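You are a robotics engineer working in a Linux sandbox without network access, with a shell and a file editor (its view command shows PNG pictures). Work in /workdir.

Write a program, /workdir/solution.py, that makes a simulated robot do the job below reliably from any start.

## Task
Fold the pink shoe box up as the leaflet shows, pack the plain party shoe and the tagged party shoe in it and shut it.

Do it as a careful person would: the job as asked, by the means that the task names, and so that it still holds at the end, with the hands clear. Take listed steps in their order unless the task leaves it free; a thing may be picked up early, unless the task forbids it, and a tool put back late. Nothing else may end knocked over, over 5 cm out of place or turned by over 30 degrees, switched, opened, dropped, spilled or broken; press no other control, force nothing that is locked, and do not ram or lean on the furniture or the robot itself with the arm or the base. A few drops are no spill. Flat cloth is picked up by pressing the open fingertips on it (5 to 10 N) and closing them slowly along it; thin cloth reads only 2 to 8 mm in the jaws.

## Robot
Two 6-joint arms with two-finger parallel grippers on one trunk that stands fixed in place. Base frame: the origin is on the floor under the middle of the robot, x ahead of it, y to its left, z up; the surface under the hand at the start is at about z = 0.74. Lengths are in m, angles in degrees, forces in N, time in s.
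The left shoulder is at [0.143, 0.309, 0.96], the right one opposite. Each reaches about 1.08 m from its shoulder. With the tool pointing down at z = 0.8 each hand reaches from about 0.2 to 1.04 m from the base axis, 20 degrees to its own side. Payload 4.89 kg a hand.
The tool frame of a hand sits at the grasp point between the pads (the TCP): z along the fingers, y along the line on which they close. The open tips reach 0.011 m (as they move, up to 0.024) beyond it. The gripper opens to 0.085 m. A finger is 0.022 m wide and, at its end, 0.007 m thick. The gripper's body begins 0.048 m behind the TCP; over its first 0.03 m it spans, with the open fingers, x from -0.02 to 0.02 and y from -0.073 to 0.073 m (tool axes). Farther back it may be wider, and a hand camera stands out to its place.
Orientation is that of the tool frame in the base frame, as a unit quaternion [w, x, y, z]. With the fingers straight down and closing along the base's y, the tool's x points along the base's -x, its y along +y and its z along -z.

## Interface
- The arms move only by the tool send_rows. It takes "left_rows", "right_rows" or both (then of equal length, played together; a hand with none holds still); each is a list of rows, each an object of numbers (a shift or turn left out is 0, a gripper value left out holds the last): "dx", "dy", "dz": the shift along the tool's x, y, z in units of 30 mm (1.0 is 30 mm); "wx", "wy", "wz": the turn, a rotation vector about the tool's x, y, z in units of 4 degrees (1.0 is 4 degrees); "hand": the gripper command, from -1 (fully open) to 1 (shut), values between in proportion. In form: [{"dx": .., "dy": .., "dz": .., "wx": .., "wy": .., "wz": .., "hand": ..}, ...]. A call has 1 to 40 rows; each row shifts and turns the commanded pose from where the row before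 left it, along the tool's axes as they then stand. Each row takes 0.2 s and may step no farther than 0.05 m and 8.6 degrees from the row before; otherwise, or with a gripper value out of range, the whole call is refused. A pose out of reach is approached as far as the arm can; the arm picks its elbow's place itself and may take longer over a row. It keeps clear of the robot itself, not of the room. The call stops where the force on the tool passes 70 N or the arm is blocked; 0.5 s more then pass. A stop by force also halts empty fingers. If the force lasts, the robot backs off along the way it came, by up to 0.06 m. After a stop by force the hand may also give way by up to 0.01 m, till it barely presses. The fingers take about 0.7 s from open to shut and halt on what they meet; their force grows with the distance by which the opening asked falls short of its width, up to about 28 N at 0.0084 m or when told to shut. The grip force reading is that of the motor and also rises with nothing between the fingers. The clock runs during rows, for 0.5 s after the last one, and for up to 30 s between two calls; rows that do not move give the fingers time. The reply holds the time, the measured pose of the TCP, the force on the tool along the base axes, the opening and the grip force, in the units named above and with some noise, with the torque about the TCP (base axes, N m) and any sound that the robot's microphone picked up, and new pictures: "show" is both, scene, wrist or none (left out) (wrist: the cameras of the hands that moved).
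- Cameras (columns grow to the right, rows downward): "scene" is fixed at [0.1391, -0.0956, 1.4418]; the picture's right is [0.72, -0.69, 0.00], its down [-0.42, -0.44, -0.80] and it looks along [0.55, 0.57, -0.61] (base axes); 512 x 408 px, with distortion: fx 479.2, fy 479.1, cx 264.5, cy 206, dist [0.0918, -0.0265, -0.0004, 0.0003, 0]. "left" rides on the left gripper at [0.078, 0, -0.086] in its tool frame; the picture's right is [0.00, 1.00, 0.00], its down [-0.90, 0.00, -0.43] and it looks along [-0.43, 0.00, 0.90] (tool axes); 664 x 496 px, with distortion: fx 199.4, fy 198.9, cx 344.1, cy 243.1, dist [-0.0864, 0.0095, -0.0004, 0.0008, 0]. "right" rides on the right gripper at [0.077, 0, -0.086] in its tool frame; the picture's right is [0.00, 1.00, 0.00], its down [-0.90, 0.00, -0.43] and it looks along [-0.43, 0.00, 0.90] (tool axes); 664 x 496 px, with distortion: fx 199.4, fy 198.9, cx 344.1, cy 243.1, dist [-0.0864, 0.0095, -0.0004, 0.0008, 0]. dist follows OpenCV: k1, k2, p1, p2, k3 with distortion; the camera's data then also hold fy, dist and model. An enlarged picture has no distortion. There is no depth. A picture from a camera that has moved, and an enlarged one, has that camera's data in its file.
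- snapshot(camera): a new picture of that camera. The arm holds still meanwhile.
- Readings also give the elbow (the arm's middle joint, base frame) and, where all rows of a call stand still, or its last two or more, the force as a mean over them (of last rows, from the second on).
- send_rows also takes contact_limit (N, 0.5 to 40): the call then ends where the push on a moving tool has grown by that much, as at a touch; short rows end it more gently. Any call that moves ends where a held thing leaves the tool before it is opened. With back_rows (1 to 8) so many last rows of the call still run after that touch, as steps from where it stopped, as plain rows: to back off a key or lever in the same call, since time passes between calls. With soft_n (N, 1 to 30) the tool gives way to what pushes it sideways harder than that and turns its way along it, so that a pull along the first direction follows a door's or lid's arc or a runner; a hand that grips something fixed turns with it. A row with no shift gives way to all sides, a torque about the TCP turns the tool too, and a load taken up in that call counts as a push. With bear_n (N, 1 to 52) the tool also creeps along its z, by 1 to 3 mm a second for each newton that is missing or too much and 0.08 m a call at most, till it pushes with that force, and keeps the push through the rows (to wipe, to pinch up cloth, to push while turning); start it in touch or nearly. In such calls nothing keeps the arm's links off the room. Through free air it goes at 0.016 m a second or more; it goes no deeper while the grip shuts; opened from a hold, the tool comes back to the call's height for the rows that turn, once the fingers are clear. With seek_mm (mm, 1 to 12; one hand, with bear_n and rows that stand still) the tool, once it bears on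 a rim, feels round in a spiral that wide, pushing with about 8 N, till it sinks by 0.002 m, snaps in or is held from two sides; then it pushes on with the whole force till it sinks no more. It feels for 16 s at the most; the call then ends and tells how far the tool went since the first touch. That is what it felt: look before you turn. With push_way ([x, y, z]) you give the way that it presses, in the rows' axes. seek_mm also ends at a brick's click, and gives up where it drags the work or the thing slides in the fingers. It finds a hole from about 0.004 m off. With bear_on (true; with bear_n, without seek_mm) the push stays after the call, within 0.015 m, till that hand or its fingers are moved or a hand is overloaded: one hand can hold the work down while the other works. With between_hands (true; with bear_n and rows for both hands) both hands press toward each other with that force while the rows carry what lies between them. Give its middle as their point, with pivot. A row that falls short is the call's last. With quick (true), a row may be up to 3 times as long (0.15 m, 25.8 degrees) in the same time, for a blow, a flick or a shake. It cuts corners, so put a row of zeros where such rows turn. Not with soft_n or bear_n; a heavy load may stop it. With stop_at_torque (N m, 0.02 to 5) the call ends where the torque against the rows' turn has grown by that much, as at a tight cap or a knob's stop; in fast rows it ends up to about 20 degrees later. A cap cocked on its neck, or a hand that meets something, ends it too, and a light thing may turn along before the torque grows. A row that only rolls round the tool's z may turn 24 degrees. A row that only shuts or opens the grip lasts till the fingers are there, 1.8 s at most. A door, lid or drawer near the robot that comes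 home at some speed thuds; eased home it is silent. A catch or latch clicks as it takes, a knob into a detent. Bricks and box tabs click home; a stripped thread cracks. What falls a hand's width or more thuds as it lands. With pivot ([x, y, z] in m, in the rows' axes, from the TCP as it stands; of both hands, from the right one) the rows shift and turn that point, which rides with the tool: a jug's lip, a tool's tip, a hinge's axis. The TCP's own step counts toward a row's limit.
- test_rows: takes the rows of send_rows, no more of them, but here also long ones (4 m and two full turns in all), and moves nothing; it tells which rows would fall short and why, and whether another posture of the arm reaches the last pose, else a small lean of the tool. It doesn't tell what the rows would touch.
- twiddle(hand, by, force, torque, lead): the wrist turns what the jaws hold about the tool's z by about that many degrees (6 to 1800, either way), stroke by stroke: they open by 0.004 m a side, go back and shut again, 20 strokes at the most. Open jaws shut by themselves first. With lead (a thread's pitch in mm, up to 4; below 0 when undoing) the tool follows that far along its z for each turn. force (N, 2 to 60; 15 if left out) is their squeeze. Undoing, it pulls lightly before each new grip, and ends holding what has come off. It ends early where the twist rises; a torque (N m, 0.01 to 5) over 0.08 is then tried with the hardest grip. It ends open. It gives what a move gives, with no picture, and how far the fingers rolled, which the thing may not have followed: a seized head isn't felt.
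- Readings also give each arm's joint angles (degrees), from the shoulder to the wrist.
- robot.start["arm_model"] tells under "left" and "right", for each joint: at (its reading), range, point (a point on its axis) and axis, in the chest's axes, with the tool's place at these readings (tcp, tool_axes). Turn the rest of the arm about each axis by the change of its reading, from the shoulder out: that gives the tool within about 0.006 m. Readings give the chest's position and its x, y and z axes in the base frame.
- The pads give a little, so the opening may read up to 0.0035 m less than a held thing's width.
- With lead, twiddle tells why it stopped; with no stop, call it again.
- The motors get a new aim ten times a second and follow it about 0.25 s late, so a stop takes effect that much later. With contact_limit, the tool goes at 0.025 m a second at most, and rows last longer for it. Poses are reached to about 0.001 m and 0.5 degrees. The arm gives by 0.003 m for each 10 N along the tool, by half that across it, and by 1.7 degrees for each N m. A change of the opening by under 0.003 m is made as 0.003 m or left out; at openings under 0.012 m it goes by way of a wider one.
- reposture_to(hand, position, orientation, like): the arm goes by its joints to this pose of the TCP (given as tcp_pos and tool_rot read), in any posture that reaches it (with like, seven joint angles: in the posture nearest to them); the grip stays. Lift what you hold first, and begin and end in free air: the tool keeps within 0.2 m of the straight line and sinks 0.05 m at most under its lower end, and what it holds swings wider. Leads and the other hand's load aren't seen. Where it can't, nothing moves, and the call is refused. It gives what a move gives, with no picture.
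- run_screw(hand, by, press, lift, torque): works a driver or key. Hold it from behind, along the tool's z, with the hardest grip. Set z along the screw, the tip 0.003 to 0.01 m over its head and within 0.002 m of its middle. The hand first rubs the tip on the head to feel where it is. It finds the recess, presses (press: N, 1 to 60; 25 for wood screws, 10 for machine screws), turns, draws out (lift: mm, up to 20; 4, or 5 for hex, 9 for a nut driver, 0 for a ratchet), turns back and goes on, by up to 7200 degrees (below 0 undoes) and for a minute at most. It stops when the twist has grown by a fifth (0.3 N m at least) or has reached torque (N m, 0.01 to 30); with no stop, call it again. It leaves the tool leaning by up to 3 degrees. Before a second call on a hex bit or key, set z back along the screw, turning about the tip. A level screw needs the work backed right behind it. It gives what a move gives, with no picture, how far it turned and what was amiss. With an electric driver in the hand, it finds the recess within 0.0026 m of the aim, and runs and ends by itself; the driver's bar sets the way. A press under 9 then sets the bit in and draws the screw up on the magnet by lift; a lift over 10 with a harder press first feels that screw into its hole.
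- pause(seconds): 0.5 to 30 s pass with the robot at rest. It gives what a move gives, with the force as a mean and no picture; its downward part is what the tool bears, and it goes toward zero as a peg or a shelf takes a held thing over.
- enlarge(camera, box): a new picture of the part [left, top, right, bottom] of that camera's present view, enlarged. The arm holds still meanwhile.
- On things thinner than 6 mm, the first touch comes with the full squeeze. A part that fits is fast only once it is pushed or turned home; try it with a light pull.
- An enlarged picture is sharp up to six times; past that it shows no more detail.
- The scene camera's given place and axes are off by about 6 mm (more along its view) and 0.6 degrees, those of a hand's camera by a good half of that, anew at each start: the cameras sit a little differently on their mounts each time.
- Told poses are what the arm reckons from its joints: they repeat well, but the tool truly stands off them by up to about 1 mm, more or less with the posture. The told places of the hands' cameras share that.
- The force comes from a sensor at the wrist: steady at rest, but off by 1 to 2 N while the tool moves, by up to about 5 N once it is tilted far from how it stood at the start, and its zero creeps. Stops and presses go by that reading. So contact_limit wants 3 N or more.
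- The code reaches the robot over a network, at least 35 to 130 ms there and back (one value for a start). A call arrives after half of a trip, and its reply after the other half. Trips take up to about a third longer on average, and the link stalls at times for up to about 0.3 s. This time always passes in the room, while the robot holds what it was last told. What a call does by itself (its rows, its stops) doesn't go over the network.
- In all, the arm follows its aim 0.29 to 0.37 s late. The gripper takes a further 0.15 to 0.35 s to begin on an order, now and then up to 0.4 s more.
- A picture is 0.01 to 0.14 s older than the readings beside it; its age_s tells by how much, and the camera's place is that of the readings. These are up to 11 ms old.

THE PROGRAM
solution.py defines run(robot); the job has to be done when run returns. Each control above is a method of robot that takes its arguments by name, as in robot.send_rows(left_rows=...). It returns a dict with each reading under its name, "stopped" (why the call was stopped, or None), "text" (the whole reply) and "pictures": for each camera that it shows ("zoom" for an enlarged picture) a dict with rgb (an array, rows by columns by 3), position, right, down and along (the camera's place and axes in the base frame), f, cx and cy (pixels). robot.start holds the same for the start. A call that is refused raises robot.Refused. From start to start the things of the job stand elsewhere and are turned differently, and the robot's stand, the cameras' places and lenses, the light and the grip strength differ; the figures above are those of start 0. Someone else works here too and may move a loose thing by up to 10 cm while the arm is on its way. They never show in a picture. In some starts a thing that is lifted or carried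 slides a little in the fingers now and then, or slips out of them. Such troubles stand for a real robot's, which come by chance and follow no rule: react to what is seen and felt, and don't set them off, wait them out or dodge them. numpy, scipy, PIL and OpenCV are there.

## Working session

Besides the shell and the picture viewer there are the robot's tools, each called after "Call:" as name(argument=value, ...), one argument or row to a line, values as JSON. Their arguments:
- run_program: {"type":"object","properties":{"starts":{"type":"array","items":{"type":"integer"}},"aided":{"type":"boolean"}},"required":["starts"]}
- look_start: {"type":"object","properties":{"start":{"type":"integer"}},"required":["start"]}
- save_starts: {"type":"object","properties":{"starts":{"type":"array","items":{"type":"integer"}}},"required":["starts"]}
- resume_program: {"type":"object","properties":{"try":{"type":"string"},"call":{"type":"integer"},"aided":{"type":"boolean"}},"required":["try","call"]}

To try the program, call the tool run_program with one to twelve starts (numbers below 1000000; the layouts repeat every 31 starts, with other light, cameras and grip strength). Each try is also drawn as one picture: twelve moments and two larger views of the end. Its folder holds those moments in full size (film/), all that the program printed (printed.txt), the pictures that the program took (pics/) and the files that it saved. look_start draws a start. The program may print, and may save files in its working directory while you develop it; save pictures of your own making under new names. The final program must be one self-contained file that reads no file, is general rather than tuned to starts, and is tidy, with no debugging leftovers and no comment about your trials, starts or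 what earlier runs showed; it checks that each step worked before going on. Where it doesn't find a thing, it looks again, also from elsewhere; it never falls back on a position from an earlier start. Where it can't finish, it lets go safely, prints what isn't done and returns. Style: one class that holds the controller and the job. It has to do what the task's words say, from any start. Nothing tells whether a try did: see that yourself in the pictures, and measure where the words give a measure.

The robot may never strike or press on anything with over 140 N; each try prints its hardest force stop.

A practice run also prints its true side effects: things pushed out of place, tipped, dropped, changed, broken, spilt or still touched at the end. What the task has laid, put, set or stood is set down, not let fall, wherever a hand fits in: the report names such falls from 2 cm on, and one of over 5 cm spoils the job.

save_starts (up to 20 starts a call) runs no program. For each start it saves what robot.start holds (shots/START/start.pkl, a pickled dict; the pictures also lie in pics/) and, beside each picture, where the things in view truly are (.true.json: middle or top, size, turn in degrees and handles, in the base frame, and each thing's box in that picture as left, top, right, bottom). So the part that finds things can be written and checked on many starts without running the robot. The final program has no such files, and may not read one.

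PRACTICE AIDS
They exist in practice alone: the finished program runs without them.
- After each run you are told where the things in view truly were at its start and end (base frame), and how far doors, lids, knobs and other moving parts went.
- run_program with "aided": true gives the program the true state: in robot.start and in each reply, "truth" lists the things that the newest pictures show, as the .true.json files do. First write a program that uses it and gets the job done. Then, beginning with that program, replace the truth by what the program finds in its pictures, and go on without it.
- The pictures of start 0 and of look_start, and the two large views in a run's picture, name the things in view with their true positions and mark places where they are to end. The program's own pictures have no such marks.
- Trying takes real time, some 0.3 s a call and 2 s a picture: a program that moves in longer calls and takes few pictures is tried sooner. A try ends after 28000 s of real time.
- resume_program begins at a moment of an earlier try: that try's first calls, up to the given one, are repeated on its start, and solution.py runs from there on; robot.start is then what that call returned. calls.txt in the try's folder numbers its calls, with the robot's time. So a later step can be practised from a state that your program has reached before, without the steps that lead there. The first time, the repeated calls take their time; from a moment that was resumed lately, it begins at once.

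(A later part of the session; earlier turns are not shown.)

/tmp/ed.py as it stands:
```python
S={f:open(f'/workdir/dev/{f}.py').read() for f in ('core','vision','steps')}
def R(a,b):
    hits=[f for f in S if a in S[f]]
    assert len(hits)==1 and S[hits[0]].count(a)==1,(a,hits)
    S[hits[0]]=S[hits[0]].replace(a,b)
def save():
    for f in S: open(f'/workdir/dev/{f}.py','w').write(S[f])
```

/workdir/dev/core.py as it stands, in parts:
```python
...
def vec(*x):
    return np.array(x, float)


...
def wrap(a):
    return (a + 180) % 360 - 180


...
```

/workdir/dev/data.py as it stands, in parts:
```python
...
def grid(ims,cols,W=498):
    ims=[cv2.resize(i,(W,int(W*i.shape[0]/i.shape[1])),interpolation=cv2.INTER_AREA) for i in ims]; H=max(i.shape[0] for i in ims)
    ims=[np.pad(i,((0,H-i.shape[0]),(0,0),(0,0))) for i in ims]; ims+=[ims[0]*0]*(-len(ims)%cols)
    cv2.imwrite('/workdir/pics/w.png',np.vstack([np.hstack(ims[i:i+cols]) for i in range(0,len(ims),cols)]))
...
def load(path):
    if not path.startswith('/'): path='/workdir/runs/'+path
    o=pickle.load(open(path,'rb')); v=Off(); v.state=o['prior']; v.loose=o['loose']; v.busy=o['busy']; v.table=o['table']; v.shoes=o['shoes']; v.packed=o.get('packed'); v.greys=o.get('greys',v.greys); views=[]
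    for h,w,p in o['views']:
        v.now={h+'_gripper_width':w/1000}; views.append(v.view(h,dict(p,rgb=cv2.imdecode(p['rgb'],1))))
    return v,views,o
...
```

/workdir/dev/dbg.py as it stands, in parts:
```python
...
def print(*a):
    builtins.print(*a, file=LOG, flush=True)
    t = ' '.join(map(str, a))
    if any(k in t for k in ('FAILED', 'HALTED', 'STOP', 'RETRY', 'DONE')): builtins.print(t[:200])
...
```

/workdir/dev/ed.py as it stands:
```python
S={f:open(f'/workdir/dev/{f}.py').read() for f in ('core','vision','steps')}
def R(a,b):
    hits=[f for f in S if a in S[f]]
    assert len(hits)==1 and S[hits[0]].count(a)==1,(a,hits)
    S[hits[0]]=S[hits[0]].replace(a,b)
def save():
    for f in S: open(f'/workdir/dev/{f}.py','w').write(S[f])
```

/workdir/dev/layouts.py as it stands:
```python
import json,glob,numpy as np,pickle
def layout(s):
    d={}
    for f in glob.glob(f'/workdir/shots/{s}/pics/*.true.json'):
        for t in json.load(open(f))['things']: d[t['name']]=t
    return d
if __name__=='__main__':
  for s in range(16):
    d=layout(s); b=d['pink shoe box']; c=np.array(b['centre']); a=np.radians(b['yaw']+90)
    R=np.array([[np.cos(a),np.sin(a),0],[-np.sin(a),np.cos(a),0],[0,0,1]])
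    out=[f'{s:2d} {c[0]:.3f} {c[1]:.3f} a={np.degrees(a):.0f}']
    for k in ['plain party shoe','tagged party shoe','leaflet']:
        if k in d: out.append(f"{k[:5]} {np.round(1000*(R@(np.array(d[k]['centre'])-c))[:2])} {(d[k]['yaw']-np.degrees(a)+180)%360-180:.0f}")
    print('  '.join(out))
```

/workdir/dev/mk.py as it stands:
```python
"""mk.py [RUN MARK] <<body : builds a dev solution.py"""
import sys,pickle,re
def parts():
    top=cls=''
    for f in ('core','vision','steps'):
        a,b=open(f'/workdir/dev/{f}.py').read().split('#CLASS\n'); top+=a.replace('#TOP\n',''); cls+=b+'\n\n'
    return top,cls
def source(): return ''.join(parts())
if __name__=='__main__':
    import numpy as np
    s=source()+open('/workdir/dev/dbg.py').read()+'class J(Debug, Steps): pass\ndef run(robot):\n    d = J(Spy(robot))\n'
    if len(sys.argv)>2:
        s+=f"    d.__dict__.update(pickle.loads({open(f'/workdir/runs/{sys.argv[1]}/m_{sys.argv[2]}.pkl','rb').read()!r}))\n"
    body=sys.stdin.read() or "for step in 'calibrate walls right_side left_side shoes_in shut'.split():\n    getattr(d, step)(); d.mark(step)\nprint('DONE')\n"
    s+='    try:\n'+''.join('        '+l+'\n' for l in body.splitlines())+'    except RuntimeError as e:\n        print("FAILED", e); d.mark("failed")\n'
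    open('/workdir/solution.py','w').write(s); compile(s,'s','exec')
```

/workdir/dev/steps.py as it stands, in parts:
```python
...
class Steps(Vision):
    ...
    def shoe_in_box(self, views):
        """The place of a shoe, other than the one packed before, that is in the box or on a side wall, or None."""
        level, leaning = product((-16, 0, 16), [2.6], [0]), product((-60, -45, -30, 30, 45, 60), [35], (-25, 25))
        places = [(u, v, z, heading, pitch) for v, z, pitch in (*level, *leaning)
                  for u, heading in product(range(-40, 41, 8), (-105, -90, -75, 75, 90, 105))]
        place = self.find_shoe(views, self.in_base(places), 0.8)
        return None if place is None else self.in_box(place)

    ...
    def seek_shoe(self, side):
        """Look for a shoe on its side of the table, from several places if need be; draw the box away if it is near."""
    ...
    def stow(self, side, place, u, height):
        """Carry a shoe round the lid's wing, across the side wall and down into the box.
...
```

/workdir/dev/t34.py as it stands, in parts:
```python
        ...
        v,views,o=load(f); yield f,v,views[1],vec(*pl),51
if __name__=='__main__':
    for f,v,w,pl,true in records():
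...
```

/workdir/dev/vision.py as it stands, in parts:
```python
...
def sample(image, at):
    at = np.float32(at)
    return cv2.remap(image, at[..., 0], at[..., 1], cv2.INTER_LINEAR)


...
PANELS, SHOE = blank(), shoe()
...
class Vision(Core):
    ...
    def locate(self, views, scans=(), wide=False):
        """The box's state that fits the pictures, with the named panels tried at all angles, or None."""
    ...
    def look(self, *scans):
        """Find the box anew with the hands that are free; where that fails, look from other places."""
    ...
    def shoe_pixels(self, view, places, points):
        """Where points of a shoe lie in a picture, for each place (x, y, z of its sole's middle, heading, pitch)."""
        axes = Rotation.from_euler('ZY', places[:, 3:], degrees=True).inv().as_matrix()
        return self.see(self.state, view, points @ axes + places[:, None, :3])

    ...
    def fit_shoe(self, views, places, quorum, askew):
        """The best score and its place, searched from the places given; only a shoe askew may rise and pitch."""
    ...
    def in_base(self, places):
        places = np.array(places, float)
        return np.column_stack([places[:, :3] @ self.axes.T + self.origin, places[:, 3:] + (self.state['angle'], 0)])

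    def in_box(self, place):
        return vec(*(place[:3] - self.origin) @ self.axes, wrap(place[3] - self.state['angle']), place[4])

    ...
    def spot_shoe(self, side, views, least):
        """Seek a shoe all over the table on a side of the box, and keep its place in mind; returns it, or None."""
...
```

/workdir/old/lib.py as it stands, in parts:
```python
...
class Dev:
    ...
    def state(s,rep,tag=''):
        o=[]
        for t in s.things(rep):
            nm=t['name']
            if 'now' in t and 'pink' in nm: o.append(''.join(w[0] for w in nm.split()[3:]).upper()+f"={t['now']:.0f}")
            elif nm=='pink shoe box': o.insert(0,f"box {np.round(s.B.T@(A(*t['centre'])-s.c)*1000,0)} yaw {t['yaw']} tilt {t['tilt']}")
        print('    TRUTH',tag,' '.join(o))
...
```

```bash
cd /workdir; grep -h -i "pressed\|CLICK" runs/110_start27/log.txt runs/110_start25/log.txt runs/107*/log.txt | cut -c1-130; grep "front\|HALTED\|arrange" runs/110_start24/log.txt | cut -c1-420 | head -6;  awk '/=== left_side/,/=== shoes_in/' runs/110_start25/log.txt | grep "shoe\|stance\|fetch" | cut -c1-120 | head -8
```

```text
[138] pressed 2 |r [ 36 -105 15] F[ 0 -6 41] w9.7 ## heard: click, click
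[195] pressed 2 |l [ 36 106 14] F[-4 2 44] w9.7 ## heard: click, click
[127] pressed 2 |r [ 34 -104 13] F[-2 -7 40] w9.2 ## heard: click, click
[183] pressed 2 |l [ 38 105 14] F[ 0 0 40] w9.6 ## heard: click, click
[139] pressed 2 |r [ 36 -105 14] F[ 1 -5 40] w9.5 ## heard: click, click
[195] pressed 0 |l [ 37 107 15] F[-4 5 42] w10.9
[197] pressed 2 |l [ 37 107 13] F[-5 4 49] w9.9 ## heard: click, click
[119] pressed 2 |r [ 35 -103 11] F[ 3 -7 41] w9.7
[176] pressed 2 |l [ 37 108 14] F[-1 0 39] w10.1
[142] pressed 2 |r [ 35 -101 12] F[-1 -2 3] w10.0 STOP in row 6 (right hand): the held thing left the tool; the commanded pose is 
[199] pressed 2 |l [ 36 107 13] F[ 0 -1 40] w10.0
front 1 [-152.   85.    0.] [-155.   85.   30.] [50.  20.8  2.6]
[26] HALTED |l [-152 89 46] F[-0 0 -0] w0.0 |r [50 20 3] F[-7 -7 40] w0.0 ## left hand out of reach, approached as far as the arm can: row 3 (row 3: the arm would meet the robot's body; short by 0.007 m and 0.0 degrees)
[35] RETRY the front wall does not stand
front -1 [-152.  -85.    0.] [-155.  -85.   30.] [ 50.  -20.8   2.6]
[43] HALTED |l [ 50 -20 3] F[-8 -1 38] w0.0 |r [ -60 -139 189] F[ 0 1 -0] w0.0 ## right hand out of reach, approached as far as the arm can: row 5 (row 5: the arm would meet the other arm; short by 0.024 m and 2.0 degrees)
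[52] RETRY the front wall does not stand
[190] shoe 0.70 [114.6 481.4 0. -38.7 0. ]
[190] shoe 1.00 [ 76.4 -303.6 0. 31.7 0. ] ERRtagge[-39.6 -34.8 0. ] 63 t0
[203] shoe 1.49 [132.7 277.4 0. -35.6 0. ] ERRplain[-0.1 1.3 0. ] -3 t0
stance 15 0
[205] shoe 1.38 [134. 274.5 0. -35.6 0. ] ERRplain[ 2.5 -0.4 0. ] -3 t0
[208] fetched |l [128 281 18] F[ 1 -1 0] w43.6
[222] shoe 1.02 [ -2.9 1.9 2.6 -88.4 0. ] ERRplain[-0.5 5.1 -0.4] -1 t0
[232] shoe 1.04 [ 30.9 8.2 2.6 -91.8 0. ] ERRplain[-0.7 -2.6 -0.4] -9 t0
```

View /workdir/runs/109_start25/film.png

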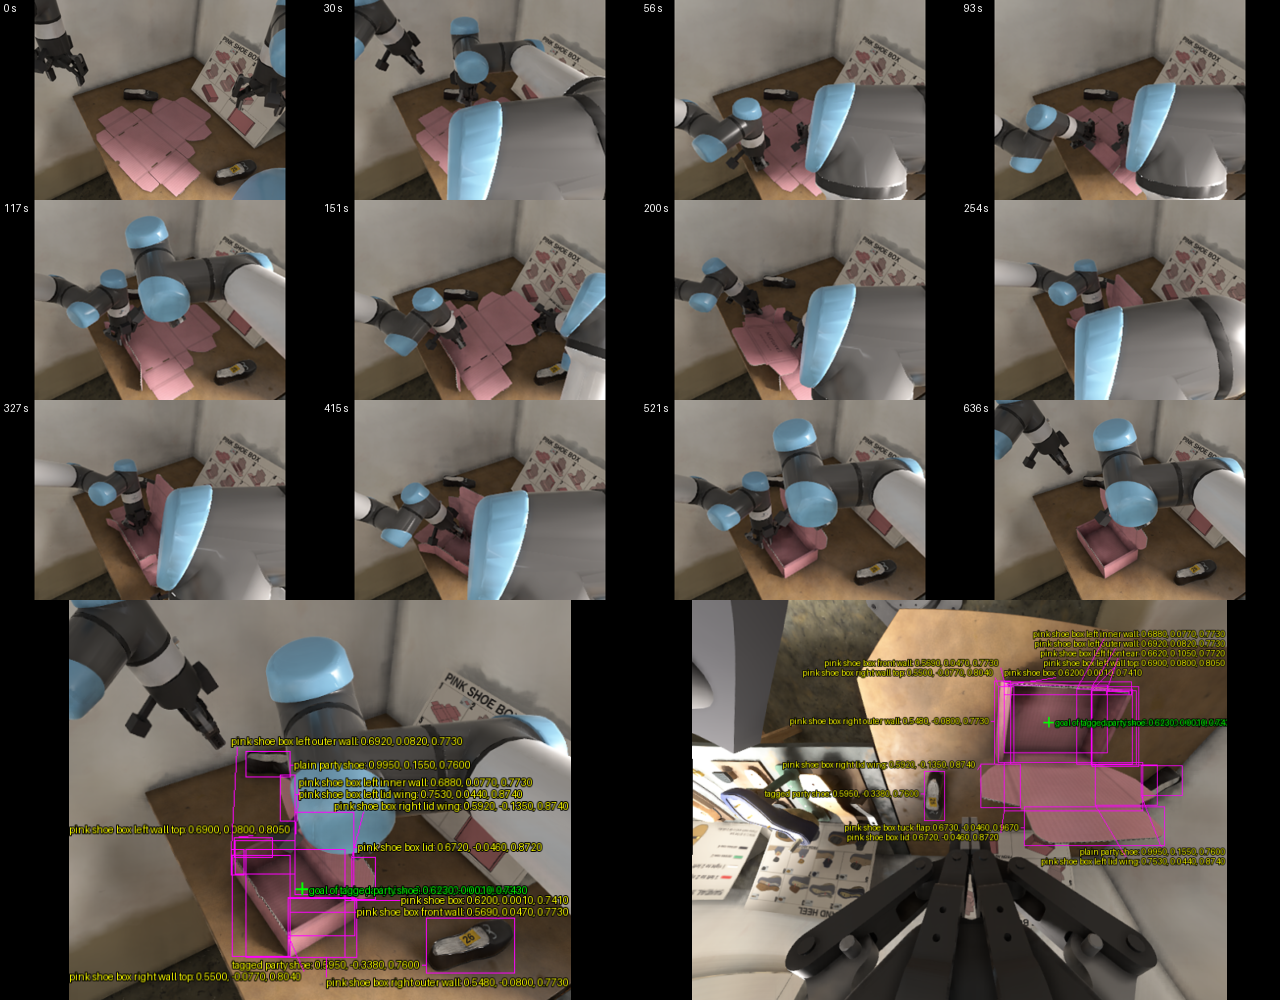

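```bash
cd /workdir; sed -n 188,232p runs/109_start25/calls.txt | awk '{printf "%s:%s:%s ", $1,$2,substr($4,1,4)}'; python3 dev/mk.py 110_start25 left_side <<'EOF'
d.state.update(x=620, y=1, angle=-42); d.look()
print(d.table)
d.stow(1, d.seek_shoe(1), -5, 0); print('DONE')
EOF
```

```text
188:485.9:send 189:486.8:send 190:488.1:send 191:489.1:send 192:490.6:send 193:494.2:send 194:496.6:send 195:501.4:send 196:503.0:send 197:504.7:send 198:507.2:send 199:507.3:snap 200:507.4:snap 201:508.1:snap 202:508.2:snap 203:512.6:send 204:512.7:snap 205:512.8:snap 206:514.8:send 207:517.0:send 208:519.9:send 209:521.5:send 210:522.8:send 211:526.3:send 212:526.4:snap 213:526.6:snap 214:529.4:send 215:529.5:snap 216:532.6:send 217:532.7:snap 218:534.1:send 219:535.6:send 220:538.6:send 221:538.7:snap 222:538.8:snap 223:542.7:send 224:542.8:snap 225:545.9:send 226:546.0:snap 227:547.5:send 228:549.0:send 229:552.0:send 230:552.1:snap 231:552.2:snap 232:556.1:send 
```

Call:
resume_program(
  try="109_start25",
  call=286,
  aided=true,
)

```text
start 25: the program ran to its end; ended at 672 s after 20 calls; force stops 0; side effects: none; picture: runs/111_start25/film.png
truly, at the start (base frame, m): pink shoe box middle [0.64, 0.016, 0.741], turned -122.0 degrees; plain party shoe middle [0.904, 0.117, 0.76], turned -75.0 degrees; pink shoe box inside top [0.643, 0.013, 0.743], turned -122.0 degrees; tagged party shoe middle [0.595, -0.338, 0.76], turned -53.0 degrees; pink shoe box left front ear middle [0.629, 0.184, 0.741], turned to -0.0 degrees (shut 90.0, open 0.0); pink shoe box front wall middle [0.555, 0.069, 0.741], turned to 0.0 degrees (shut 90.0, open 0.0); pink shoe box left outer wall middle [0.715, 0.134, 0.741], turned to 0.0 degrees (shut 90.0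, open 0.0); pink shoe box left wall top middle [0.733, 0.163, 0.741], turned to 0.0 degrees (shut 90.0, open 0.0); steel shank middle [0.486, -0.524, 0.779], turned 135.0 degrees; pink shoe box left inner wall middle [0.752, 0.192, 0.741], turned to 0.0 degrees (shut 90.0, open 0.0); pink shoe box right inner wall middle [0.528, -0.161, 0.741], turned to 0.0 degrees (shut 90.0, open 0.0); pink shoe box right back ear middle [0.651, -0.153, 0.741], turned to 0.0 degrees (shut 90.0, open 0.0); pink shoe box right wall top middle [0.546, -0.132, 0.741], turned to 0.0 degrees (shut 90.0, open 0.0); pink shoe box right lid wing middle [0.745, -0.194, 0.741], turned to 0.0 degrees (shut 90.0, open 0.0); pink shoe box right outer wall middle [0.565, -0.103, 0.741], turned to 0.0 degrees (shut 90.0, open 0.0); leather sole middle [0.403, -0.552, 0.782], turned 135.0 degrees
truly, at the end (base frame, m): pink shoe box middle [0.618, -0.001, 0.741], turned -131.0 degrees; plain party shoe middle [0.606, 0.008, 0.763], turned -132.0 degrees; pink shoe box inside top [0.621, -0.003, 0.743], turned -131.0 degrees; tagged party shoe middle [0.595, -0.338, 0.76], turned -53.0 degrees; pink shoe box lid middle [0.671, -0.047, 0.872], turned to -0.1 degrees (shut 90.0, open 0.0); pink shoe box front wall middle [0.566, 0.045, 0.773], turned to 90.1 degrees (shut 90.0, open 0.0); pink shoe box left wall top middle [0.688, 0.078, 0.805], turned to 90.3 degrees (shut 90.0, open 0.0); pink shoe box tuck flap middle [0.671, -0.048, 0.967], turned to 0.9 degrees (shut 90.0, open 0.0); pink shoe box back wall middle [0.67, -0.046, 0.773], turned to 89.4 degrees (shut 90.0, open 0.0); pink shoe box right wall top middle [0.548, -0.079, 0.804], turned to 90.9 degrees (shut 90.0, open 0.0);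 pink shoe box left inner wall middle [0.685, 0.075, 0.773], turned to 89.0 degrees (shut 90.0, open 0.0); pink shoe box left lid wing middle [0.751, 0.043, 0.874], turned to 0.7 degrees (shut 90.0, open 0.0); pink shoe box left outer wall middle [0.69, 0.081, 0.773], turned to 89.6 degrees (shut 90.0, open 0.0); pink shoe box right lid wing middle [0.591, -0.137, 0.874], turned to 0.7 degrees (shut 90.0, open 0.0); pink shoe box right outer wall middle [0.546, -0.082, 0.773], turned to 89.6 degrees (shut 90.0, open 0.0)
truly, parts that move: pink shoe box left front ear turns from 90 (shut) to 0 (open) degrees: -0 at the start, -49.7 to 159.6 on the way, 89.6 at the end; pink shoe box front wall turns from 90 (shut) to 0 (open) degrees: 0 at the start, 0 to 152.3 on the way, 90.1 at the end; pink shoe box left outer wall turns from 90 (shut) to 0 (open) degrees: 0 at the start, 0 to 90.5 on the way, 89.6 at the end; pink shoe box left wall top turns from 90 (shut) to 0 (open) degrees: 0 at the start, -0.8 to 91.5 on the way, 90.3 at the end; pink shoe box left inner wall turns from 90 (shut) to 0 (open) degrees: 0 at the start, 0 to 132.5 on the way, 89 at the end; pink shoe box right inner wall turns from 90 (shut) to 0 (open) degrees: 0 at the start, 0 to 123.8 on the way, 88.4 at the end; pink shoe box right back ear turns from 90 (shut) to 0 (open) degrees: 0 at the start, -61.8 to 154.3 on the way, 89.6 at the end; pink shoe box right wall top turns from 90 (shut) to 0 (open) degrees: 0 at the start, 0 to 92.6 on the way, 90.9 at the end
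[17] down |l [-6 6 28] F[1 0 2] w46.4 STOP in row 10 (left hand): the force on the tool changed by as much as was asked; the commanded pose now lies on the row's line, as far along as the tool got
DONE
```

```bash
cd /workdir; cut -c1-200 runs/111_start25/log.txt; ls runs/109_start25/pics | tail -40 | tr '\n' ' '; grep -h "shoe [0-9]" runs/110_start25/log.txt | cut -c1-110 | head -30
```

```text
[2] look 576/633 min0.90 d[ 0.8 -0. ] ERR[ 0.8 -0. ] -0.1
{'angle': np.float64(-45.39895780703), 'front': np.float64(-168.0), 'back': np.float64(364.0), 'left': np.float64(428.0), 'right': np.float64(-412.0), 'origin': array([640. ,  14.9, 740. ]), 'axes': a
       [-0.7,  0.7,  0. ],
       [ 0. ,  0. ,  1. ]])}
[4] shoe 1.30 [171.7 365.7 0. -43.5 0. ] ERRplain[-2. -1.4 0. ] -9 t0
stance 15 20
[6] shoe 1.30 [175.4 367.7 0. -37.9 0. ] ERRplain[-0.2 2.3 0. ] -3 t0
[7] NEAR left 69 (-114.0, 359.0, 217.0)
[8] NEAR left 69 (-114.0, 359.0, 217.0)
[9] fetched |l [170 370 18] F[ 2 -1 2] w46.4
[10] slip -1 1.00 TRUE[ 0.1 -3.3 20. ] t0
[10] NEAR left 69 (-114.0, 359.0, 229.0)
[13] look 205/226 min0.90 d[ 0.6 -0. ] ERR[ 1.4 -0. ] -0.3
[15] down |l [ -7 -16 72] F[ 1 0 -1] w46.4
[16] look 172/191 min0.90 d[-0.9 -2.5] ERR[ 1.3 -0.4] 0.4
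[17] down |l [-6 6 28] F[1 0 2] w46.4 STOP in row 10 (left hand): the force on the tool changed by as much as was asked; the commanded pose now lies on the row's line, as far along as the tool got
DONE
283_left.json 283_left.png 285_left.json 285_left.png 290_left.json 290_left.png 291_right.json 291_right.png 293_left.json 293_left.png 295_left.json 295_left.png 299_left.json 299_left.png 300_right.json 300_right.png 302_left.json 302_left.png 304_left.json 304_left.png 308_left.json 308_left.png 309_right.json 309_right.png 312_left.json 312_left.png 314_left.json 314_left.png 318_left.json 318_left.png 319_right.json 319_right.png 321_left.json 321_left.png 323_left.json 323_left.png 327_left.json 327_left.png 328_right.json 328_right.png [17] shoe 1.44 [167.2 228.2 0. -49. 0. ] ERRplain[ 0.1 -0.1 0. ] -7 t0
[17] shoe 1.09 [-258.4 -281.4 0. 153.4 0. ]
[45] shoe 1.36 [164. 228.7 0. -49.5 0. ] ERRplain[ 1.1 -0.3 0. ] -7 t0
[45] shoe 1.05 [ 70.9 -342.3 0. 68.9 0. ]
[90] shoe 0.78 [-127.5 447. 0. -13.7 0. ]
[90] shoe 1.04 [ 78.7 -407.3 0. -136.1 0. ]
[134] shoe 0.76 [-129.8 444.7 0. -12.4 0. ]
[134] shoe 0.87 [ 83.7 -414.3 0. -150. 0. ]
[190] shoe 0.70 [114.6 481.4 0. -38.7 0. ]
[190] shoe 1.00 [ 76.4 -303.6 0. 31.7 0. ] ERRtagge[-39.6 -34.8 0. ] 63 t0
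[203] shoe 1.49 [132.7 277.4 0. -35.6 0. ] ERRplain[-0.1 1.3 0. ] -3 t0
[205] shoe 1.38 [134. 274.5 0. -35.6 0. ] ERRplain[ 2.5 -0.4 0. ] -3 t0
[222] shoe 1.02 [ -2.9 1.9 2.6 -88.4 0. ] ERRplain[-0.5 5.1 -0.4] -1 t0
[232] shoe 1.04 [ 30.9 8.2 2.6 -91.8 0. ] ERRplain[-0.7 -2.6 -0.4] -9 t0
[234] shoe 1.58 [ 214.1 -251. 0. -8.2 0. ] ERRtagge[1.1 1. 0. ] -1 t0
[236] shoe 1.44 [ 213.4 -247.5 0. -5. 0. ] ERRtagge[-0.1 4.4 0. ] 3 t0
[253] shoe 1.36 [-32.2 -1.7 2.6 86. 0. ] ERRtagge[-3.6 -0.4 -0.4] -4 t0
```

```bash
cd /workdir/dev; cat show.py | head -40; cat data.py | head -40; ls ../runs/111_start25/*.pkl
```

```text
"show.py PKL... : raw and overlay"
from data import *
ims=[]; mode=[a for a in sys.argv[1:] if a in('raw','truth','got','prior')] or ['raw','got']
for f in [a for a in sys.argv[1:] if a.endswith('pkl')]:
    v,views,o=load(f)
    for m in mode:
        st={'raw':o.get('state',v.state),'got':o.get('state',v.state),'prior':v.state,'truth':{**o.get('state',v.state),**o['truth']}}[m]
        ims+=[draw(v,st,w,3,dots=m!='raw') for w in views[:2]]
grid(ims,2,700)
import sys,pickle,glob; sys.path.insert(0,'/workdir/dev')
import numpy as np, cv2
from mk import source
from layouts import layout
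NS={}; exec(source(),NS); globals().update({k:v for k,v in NS.items() if not k.startswith('__')})
np.set_printoptions(precision=1, suppress=True, linewidth=220)
def start(s): return pickle.load(open(f'/workdir/shots/{s}/start.pkl','rb'))
def grid(ims,cols,W=498):
    ims=[cv2.resize(i,(W,int(W*i.shape[0]/i.shape[1])),interpolation=cv2.INTER_AREA) for i in ims]; H=max(i.shape[0] for i in ims)
    ims=[np.pad(i,((0,H-i.shape[0]),(0,0),(0,0))) for i in ims]; ims+=[ims[0]*0]*(-len(ims)%cols)
    cv2.imwrite('/workdir/pics/w.png',np.vstack([np.hstack(ims[i:i+cols]) for i in range(0,len(ims),cols)]))
class Off(Steps):
    def __init__(s): s.greys={h:[] for h in HANDS}
    def move(s,*a,**k): pass
    def park(s,*a): pass
    def note(s,views,scans,state,counts): s.got=state; s.counts=counts
    def note_slip(s,h,view,place,best,score): s.score=score
    def note_shoe(s,views,score,place): s.got=place; s.score=score
def load(path):
    if not path.startswith('/'): path='/workdir/runs/'+path
    o=pickle.load(open(path,'rb')); v=Off(); v.state=o['prior']; v.loose=o['loose']; v.busy=o['busy']; v.table=o['table']; v.shoes=o['shoes']; v.packed=o.get('packed'); v.greys=o.get('greys',v.greys); views=[]
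    for h,w,p in o['views']:
        v.now={h+'_gripper_width':w/1000}; views.append(v.view(h,dict(p,rgb=cv2.imdecode(p['rgb'],1))))
    return v,views,o
def draw(v,state,view,k=2,crop=True,dots=True,reach=3):
    im=cv2.resize(np.ascontiguousarray(view['rgb'][:,:,::-1]),None,fx=k,fy=k,interpolation=cv2.INTER_CUBIC)
    P,N,_=v.shape(state); px=v.faces(state,view,P,N)
    if dots:
        for p in px: cv2.circle(im,tuple(np.int32(((p+.5)*k-.5)*4)),3,(255,255,0),-1,shift=2)
        for p in v.match(state,view,reach)[1]: cv2.circle(im,tuple(np.int32(((p+.5)*k-.5)*4)),5,(0,255,0),-1,shift=2)
    if crop:
        lo=np.clip(px.min(0)-15,0,None); hi=np.minimum(px.max(0)+15,(664,400)); lo,hi=np.int32(lo*k),np.int32(hi*k); im=im[lo[1]:hi[1],lo[0]:hi[0]]
    return im
def abbr(n): return ''.join(w[0] for w in n.split()).upper()
def pic(v,run,name,width=0):
    import json
    c=json.load(open(f'/workdir/runs/{run}/pics/{name}.json')); h=name.split('_')[1]
    v.now={h+'_gripper_width':width/1000}
    return v.view(h,{**{k:c[k] for k in ('position','right','down','along','f','fy','cx','cy','dist')},'rgb':cv2.imread(f'/workdir/runs/{run}/pics/{name}.png')[:,:,::-1]})
def shoe_im(v,w,pl,k=4,r=70):
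../runs/111_start25/b_002.pkl
../runs/111_start25/b_013.pkl
../runs/111_start25/b_016.pkl
../runs/111_start25/s_004.pkl
../runs/111_start25/s_006.pkl
../runs/111_start25/s_010.pkl
```

```bash
cd /workdir/dev; sed -n 40,60p data.py; cat > t36.py <<'EOF'
"score parts of recorded shoe fits"
from data import *
ims=[]
def parts(v,w,pl):
    out=[]
    for name,P in SHOE.items():
        at=v.shoe_pixels(w,pl[None],P); seen=sample(w['clear'],at)[...,None]+1e-4
        out.append(((sample(w['maps'],at)*seen).sum(1)/seen.sum((1,2)))[0])
    s,u,r=out; return f'contrast {s[0]-u[0]:.2f} ring {r[1]:.2f} upper-ground {u[1]:.2f} stuff-plain {s[2]:.2f} light {np.exp(s[0]):.0f}'
if __name__=='__main__':
  for f in sys.argv[1:]:
    v,views,o=load(f); w=views[0]; print(f,parts(v,w,o['place']))
    px=v.shoe_pixels(w,o['place'][None],SHOE['ring'])[0]; c=np.int32(px.mean(0)); r=int(max(np.ptp(px,axis=0))*0.7)
    cut=lambda a: cv2.resize(np.pad(a,((200,200),(200,200),(0,0)))[c[1]-r+200:c[1]+r+200,c[0]-r+200:c[0]+r+200],(330,330))
    ims+=[cut(w['rgb'][:,:,::-1]),cut(np.uint8(255*w['maps'][...,[1,2,2]]))]
  grid(ims,4,300)
EOF
python3 t36.py 111_start25/s_004.pkl 111_start25/s_006.pkl 110_start25/s_222.pkl 110_start25/s_236.pkl
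```

```text
def shoe_im(v,w,pl,k=4,r=70):
    im=cv2.resize(np.ascontiguousarray(w['rgb'][:,:,::-1]),None,fx=k,fy=k,interpolation=cv2.INTER_CUBIC)
    im=np.uint8(255*(im/255)**.6)
    for c,P in zip(((0,255,0),(0,0,255),(255,255,0)),SHOE.values()):
        for q in v.shoe_pixels(w,pl[None],P)[0]: cv2.circle(im,tuple(np.int32((q+.5)*k)),2,c,-1)
    c=np.int32(v.see(v.state,w,pl[:3]+20*Z)*k); r*=k
    return np.pad(im,((r,r),(r,r),(0,0)))[c[1]:c[1]+2*r,c[0]:c[0]+2*r]
111_start25/s_004.pkl contrast 1.01 ring 0.22 upper-ground 0.01 stuff-plain 0.00 light 96
111_start25/s_006.pkl contrast 0.81 ring 0.37 upper-ground 0.01 stuff-plain 0.00 light 96
110_start25/s_222.pkl contrast 0.92 ring 0.05 upper-ground 0.00 stuff-plain 0.00 light 100
110_start25/s_236.pkl contrast 0.89 ring 0.53 upper-ground 0.15 stuff-plain 0.00 light 115
```

View /workdir/pics/w.png

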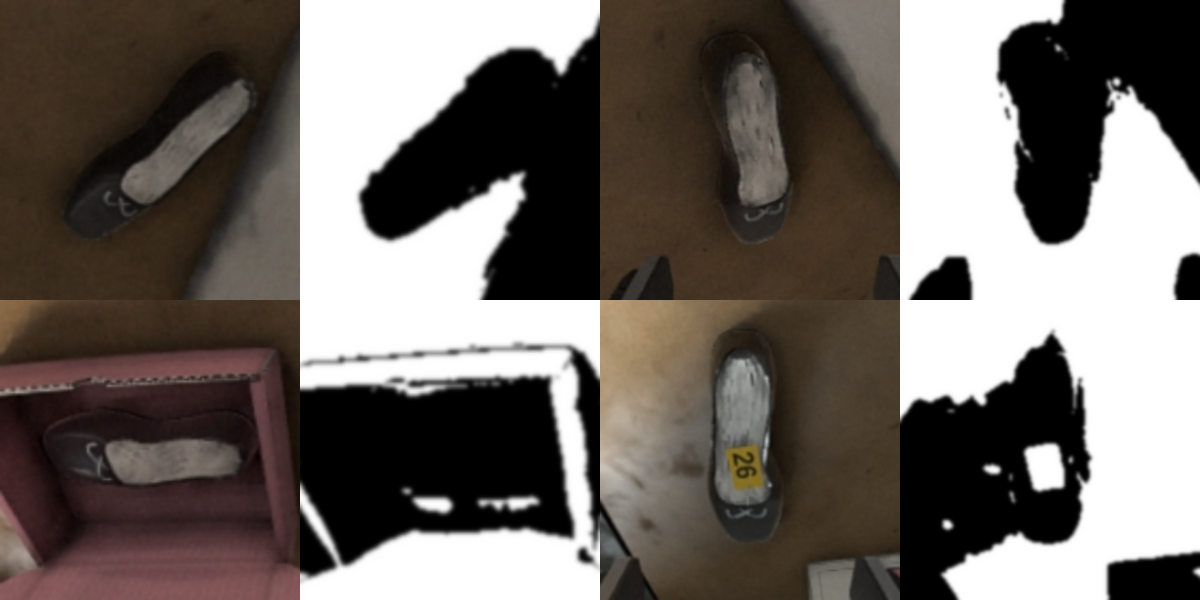

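```bash
cd /workdir/dev; cat > t37.py <<'EOF'
"true-fit scores of recorded shoe pictures under variants of the ground map"
from data import *
import os
def variant(w,name,grey):
    soft=cv2.GaussianBlur(np.float32(w['rgb']),(0,0),1)+6
    red,green,blue=np.log(soft).transpose(2,0,1); light,tint,warmth=soft.mean(2),red+blue-2*green,red-blue-grey
    glare=soft.max(2)>257
    if name=='old': pink,table=(tint>.19)&(light>55),(tint<.12)&(warmth>.22)&(light>35)
    if name=='a': pink,table=(tint>.19)&(light>40),(tint<.12)&(warmth>.22)&(light>28)
    if name=='b': pink,table=(tint>.19)&(tint*light>10),(tint<.12)&(warmth>.22)&((light>35)|(warmth*light>13))
    if name=='c': pink,table=(tint>.19)&(tint*light>8),(tint<.12)&(warmth>.22)&((light>35)|(warmth*light>10))
    if name=='d':
        pink,table=(tint>.19)&(tint*light>8),(tint<.12)&(warmth>.22)&((light>35)|(warmth>.4))
    g=cv2.GaussianBlur(np.float32(np.dstack([pink|table|glare,(pink|table)&~glare])),(0,0),1)
    return dict(w,maps=np.dstack([np.log(light),g]))
def cases():
    for f in sorted(glob.glob('/workdir/runs/0[789]*/s_*.pkl')+glob.glob('/workdir/runs/1*/s_*.pkl')):
        o=pickle.load(open(f,'rb'))
        if 'slip' in o or len(o['place'])!=5 or 'greys' not in o: continue
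        T=[vec(*(1000*vec(*t['centre'])-(0,0,20)),t['yaw'],0) for k,t in o['things'].items() if 'party shoe' in k and t['tilt']<3]
        T=[t for t in T if np.linalg.norm(t[:3]-o['place'][:3])<15]
        if T: yield f,T[0]
if __name__=='__main__':
    names=sys.argv[1:]; R={}
    for f,t in cases():
        v,views,o=load(f)
        if len(views)>2: continue
        kind='box' if np.abs(v.in_box(t)[:2]).max()<70 else 'table%d'%len(views)
        for n in names:
            ws=[variant(w,n,np.median(v.greys[w['hand']])) for w in views]
            sc,pl=v.fit_shoe(ws,o['place'][None],1.5 if kind=='box' else .7,False)
            R.setdefault((kind,n),[]).append((sc,np.linalg.norm(pl[:2]-t[:2]),abs(wrap(pl[3]-t[3])),f[14:]))
    for k,r in sorted(R.items()):
        a=np.array([x[:3] for x in r]); print(k,len(r),'score',np.percentile(a[:,0],[0,2,10,50]).round(2).tolist(),'err',np.percentile(a[:,1],[50,90,100]),'ang',np.percentile(a[:,2],[50,90,100]),min(r)[3])
EOF
time python3 t37.py old a b c d
```

```text
('box', 'a') 81 score [1.21, 1.24, 1.32, 1.51] err [ 2.6  6.3 17.4] ang [ 3.2  4.5 10. ] 081_start34/s_241.pkl
('box', 'b') 81 score [1.15, 1.24, 1.41, 1.64] err [2.7 5.5 7.5] ang [3.1 4.7 5.7] 102_start19/s_215.pkl
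('box', 'c') 81 score [1.15, 1.23, 1.39, 1.59] err [2.7 5.8 7.5] ang [3.3 4.5 6.2] 102_start19/s_215.pkl
('box', 'd') 81 score [1.15, 1.23, 1.39, 1.59] err [2.7 5.8 7.5] ang [3.3 4.5 6.2] 102_start19/s_215.pkl
('box', 'old') 81 score [1.02, 1.14, 1.27, 1.44] err [2.6 4.7 6.1] ang [ 2.9  4.2 10.2] 110_start25/s_222.pkl
('table1', 'a') 137 score [1.3, 1.56, 1.67, 1.92] err [1.5 3.4 7. ] ang [1.4 3.  4. ] 102_start15/s_049.pkl
('table1', 'b') 137 score [1.27, 1.54, 1.67, 1.93] err [1.5 3.5 7. ] ang [1.4 2.7 7. ] 102_start15/s_049.pkl
('table1', 'c') 137 score [1.28, 1.56, 1.67, 1.93] err [1.6 3.5 7. ] ang [1.4 2.8 4. ] 102_start15/s_049.pkl
('table1', 'd') 137 score [1.28, 1.55, 1.67, 1.93] err [1.5 3.5 7.9] ang [1.4 2.5 6.2] 102_start15/s_049.pkl
('table1', 'old') 137 score [1.29, 1.35, 1.64, 1.92] err [1.5 3.6 7. ] ang [1.6 2.8 8.6] 102_start15/s_049.pkl
('table2', 'a') 42 score [0.49, 0.54, 0.71, 1.39] err [ 2.5 10.6 14.6] ang [  3.9 178.4 179.6] 079_start71/s_087.pkl
('table2', 'b') 42 score [0.54, 0.55, 0.78, 1.39] err [ 2.3 10.9 15. ] ang [  3.8 178.6 179.8] 079_start71/s_087.pkl
('table2', 'c') 42 score [0.46, 0.51, 0.76, 1.41] err [ 2.6 10.9 15.4] ang [  3.9 178.4 179.6] 079_start71/s_087.pkl
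('table2', 'd') 42 score [0.47, 0.53, 0.77, 1.41] err [ 2.9 10.9 15.4] ang [  3.9 178.6 179.2] 079_start71/s_087.pkl
('table2', 'old') 42 score [0.57, 0.58, 0.77, 1.38] err [ 2.5 11.  12.2] ang [  3.6 178.4 178.8] 079_start71/s_087.pkl
real	2m9.783s
user	2m5.792s
sys	0m2.123s
```

```bash
cd /workdir/dev; cat > t38.py <<'EOF'
"false-fit scores"
from t37 import *
from multiprocessing import Pool
def one(job):
    f,kind=job; v,views,o=load(f); out=[]
    for n in ('old','b'):
        ws=[variant(w,n,np.median(v.greys[w['hand']])) for w in views]
        if kind=='box':
            v.packed=None; v.shoe_in_box(ws); out.append(v.score)
        else:
            T=np.array([1000*vec(*t['centre'][:2]) for k,t in o['things'].items() if 'party shoe' in k]); real=v.find_shoe
            def fs(views,places,least):
                keep=np.linalg.norm(places[:,None,:2]-T,axis=2).min(1)>130; return real(views,places[keep],least)
            v.find_shoe=fs; v.spot_shoe(1 if views[0]['hand']=='left' else -1,ws,9); del v.find_shoe
            out.append(v.score if np.linalg.norm(v.got[:2]-T,axis=1).min()>60 else 0)
    return kind,out,f[14:]
jobs=[]
for d in sorted(glob.glob('/workdir/runs/0[89]*')+glob.glob('/workdir/runs/1*')):
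    if not os.path.exists(d+'/log.txt'): continue
    L=open(d+'/log.txt').read().split('\n')
    for i,l in enumerate(L):
        if l.startswith('=== left_side') and i+1<len(L) and 'look' in L[i+1]: jobs.append((d+f"/b_{int(L[i+1][1:].split(']')[0]):03d}.pkl",'box'))
        if l.startswith('stance') and 'ERR' in L[i-1] and ' shoe ' in L[i-1]:
            f=d+f"/s_{int(L[i-1][1:].split(']')[0]):03d}.pkl"; o=pickle.load(open(f,'rb'))
            if len(o['views'])==1 and 'greys' in o: jobs.append((f,'table'))
jobs=[j for j in jobs if 'greys' in pickle.load(open(j[0],'rb'))]
with Pool(2) as p: R=p.map(one,jobs)
for k in ('box','table'):
    a=np.array([r[1] for r in R if r[0]==k]); print(k,len(a),np.percentile(a,[50,90,97,100],axis=0).T.round(2).tolist(),max((r[1][1],r[2]) for r in R if r[0]==k))
EOF
time python3 t38.py
```

```text
box 15 [[0.17, 0.33, 0.35, 0.37], [0.08, 0.3, 0.33, 0.34]] (np.float32(0.33911142), '081_start38/b_190.pkl')
table 36 [[0.81, 0.98, 1.16, 1.21], [0.81, 0.98, 1.16, 1.21]] (np.float32(1.2115381), '106_start19/s_046.pkl')
real	0m39.467s
user	1m7.490s
sys	0m3.260s
```

```bash
cd /workdir/dev; cat > t39.py <<'EOF'
from data import *
out=[]
for f in sorted(glob.glob('/workdir/runs/110_start25/b_*.pkl'))[1::2]:
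    v,views,o=load(f); v.locate(views,o['scans']); s,d=v.counts.sum(0); out.append(f'{s/d:.2f}')
print(*out)
EOF
python3 t39.py; python3 t34.py 2>&1 | tail -4 | cut -c1-300; cat > /tmp/e.py <<'EOF'
from ed import *
R("""        clear, spread = np.pad(""","""        plain = pink | table | (light < 56) & np.where(tint < 0.12, warmth * light > 13, tint * light > 10)
        clear, spread = np.pad(""")
R("np.dstack([pink | table | glare, (pink | table) & ~glare])","np.dstack([plain | glare, plain & ~glare])")
R("self.in_base([place]), 1.3)","self.in_base([place]), 1.1)")
save()
EOF
PYTHONPATH=.:$PYTHONPATH python3 /tmp/e.py; python3 t39.py; python3 t34.py 2>&1 | tail -4 | cut -c1-300; cat t34.py
```

```text
0.96 0.98 0.92 0.90 0.97 0.93 0.95 0.93 0.94 0.94 0.94 0.91 0.93 0.89 0.86 0.86 0.91 0.85 0.84 0.67 0.89
101_008 -1 1.23 0 | 101_033 -2 1.21 -3 | 101_174 -3 1.33 -1 | 101_177 -3 0.97 -1 | 101_203 0 1.35 -2 | 101_206 -2 1.25 -2 | 102_230 -4 1.33 0 | 102_233 2 1.14 -1 | 102_259 1 1.15 2 | 102_262 0 1.51 4 | 102_221 -15 0.69 0 | 102_224 43 0.67 0 | 102_242 -4 1.48 0 | 102_245 -1 0.81 0 | 102_271 0 1.34 1 
0.96 0.98 0.92 0.85 0.97 0.90 0.95 0.93 0.94 0.94 0.93 0.90 0.92 0.86 0.86 0.85 0.91 0.78 0.85 0.69 0.89
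101_008 -1 1.23 0 | 101_033 -2 1.23 -3 | 101_174 -3 1.33 -1 | 101_177 -3 1.05 -1 | 101_203 0 1.35 -2 | 101_206 -4 1.32 -2 | 102_230 -4 1.32 0 | 102_233 -2 1.44 -1 | 102_259 1 1.15 2 | 102_262 -1 1.98 4 | 102_221 -16 0.67 0 | 102_224 43 0.67 0 | 102_242 -4 1.48 0 | 102_245 -1 0.81 0 | 102_271 0 1.34 
"slip() on all recorded in-hand pictures"
from data import *
def records():
    for f in sorted(glob.glob('/workdir/runs/1*/s_*.pkl')):
        o=pickle.load(open(f,'rb'))
        if 'slip' not in o: continue
        v,views,o=load(f); pl=o['place']; true=None
        for k,t in o['things'].items():
            if 'party shoe' in k:
                e=turn(Z,pl[3]).T@(1000*vec(*t['centre'])-pl[:3])
                if np.abs(e).max()<70 and abs(e[1])<30: true=e[0]
        yield f[14:],v,views[0],v.in_box(pl),true
    for f,pl in (('091_start17/s_002.pkl',(255,-207.5,-1.5,-21.4,0)),('090_start17/s_002.pkl',(-32.8,-1.4,84,87.1,0))):
        v,views,o=load(f); yield f,v,views[1],vec(*pl),51
if __name__=='__main__':
    for f,v,w,pl,true in records():
        v.snap=lambda h:w; v.note_slip=lambda h,view,place,best,score:print(f[:3]+f[-8:-4],best,f'{score:.2f}',None if true is None else round(true),end=' | '); v.slip('left',pl)
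```

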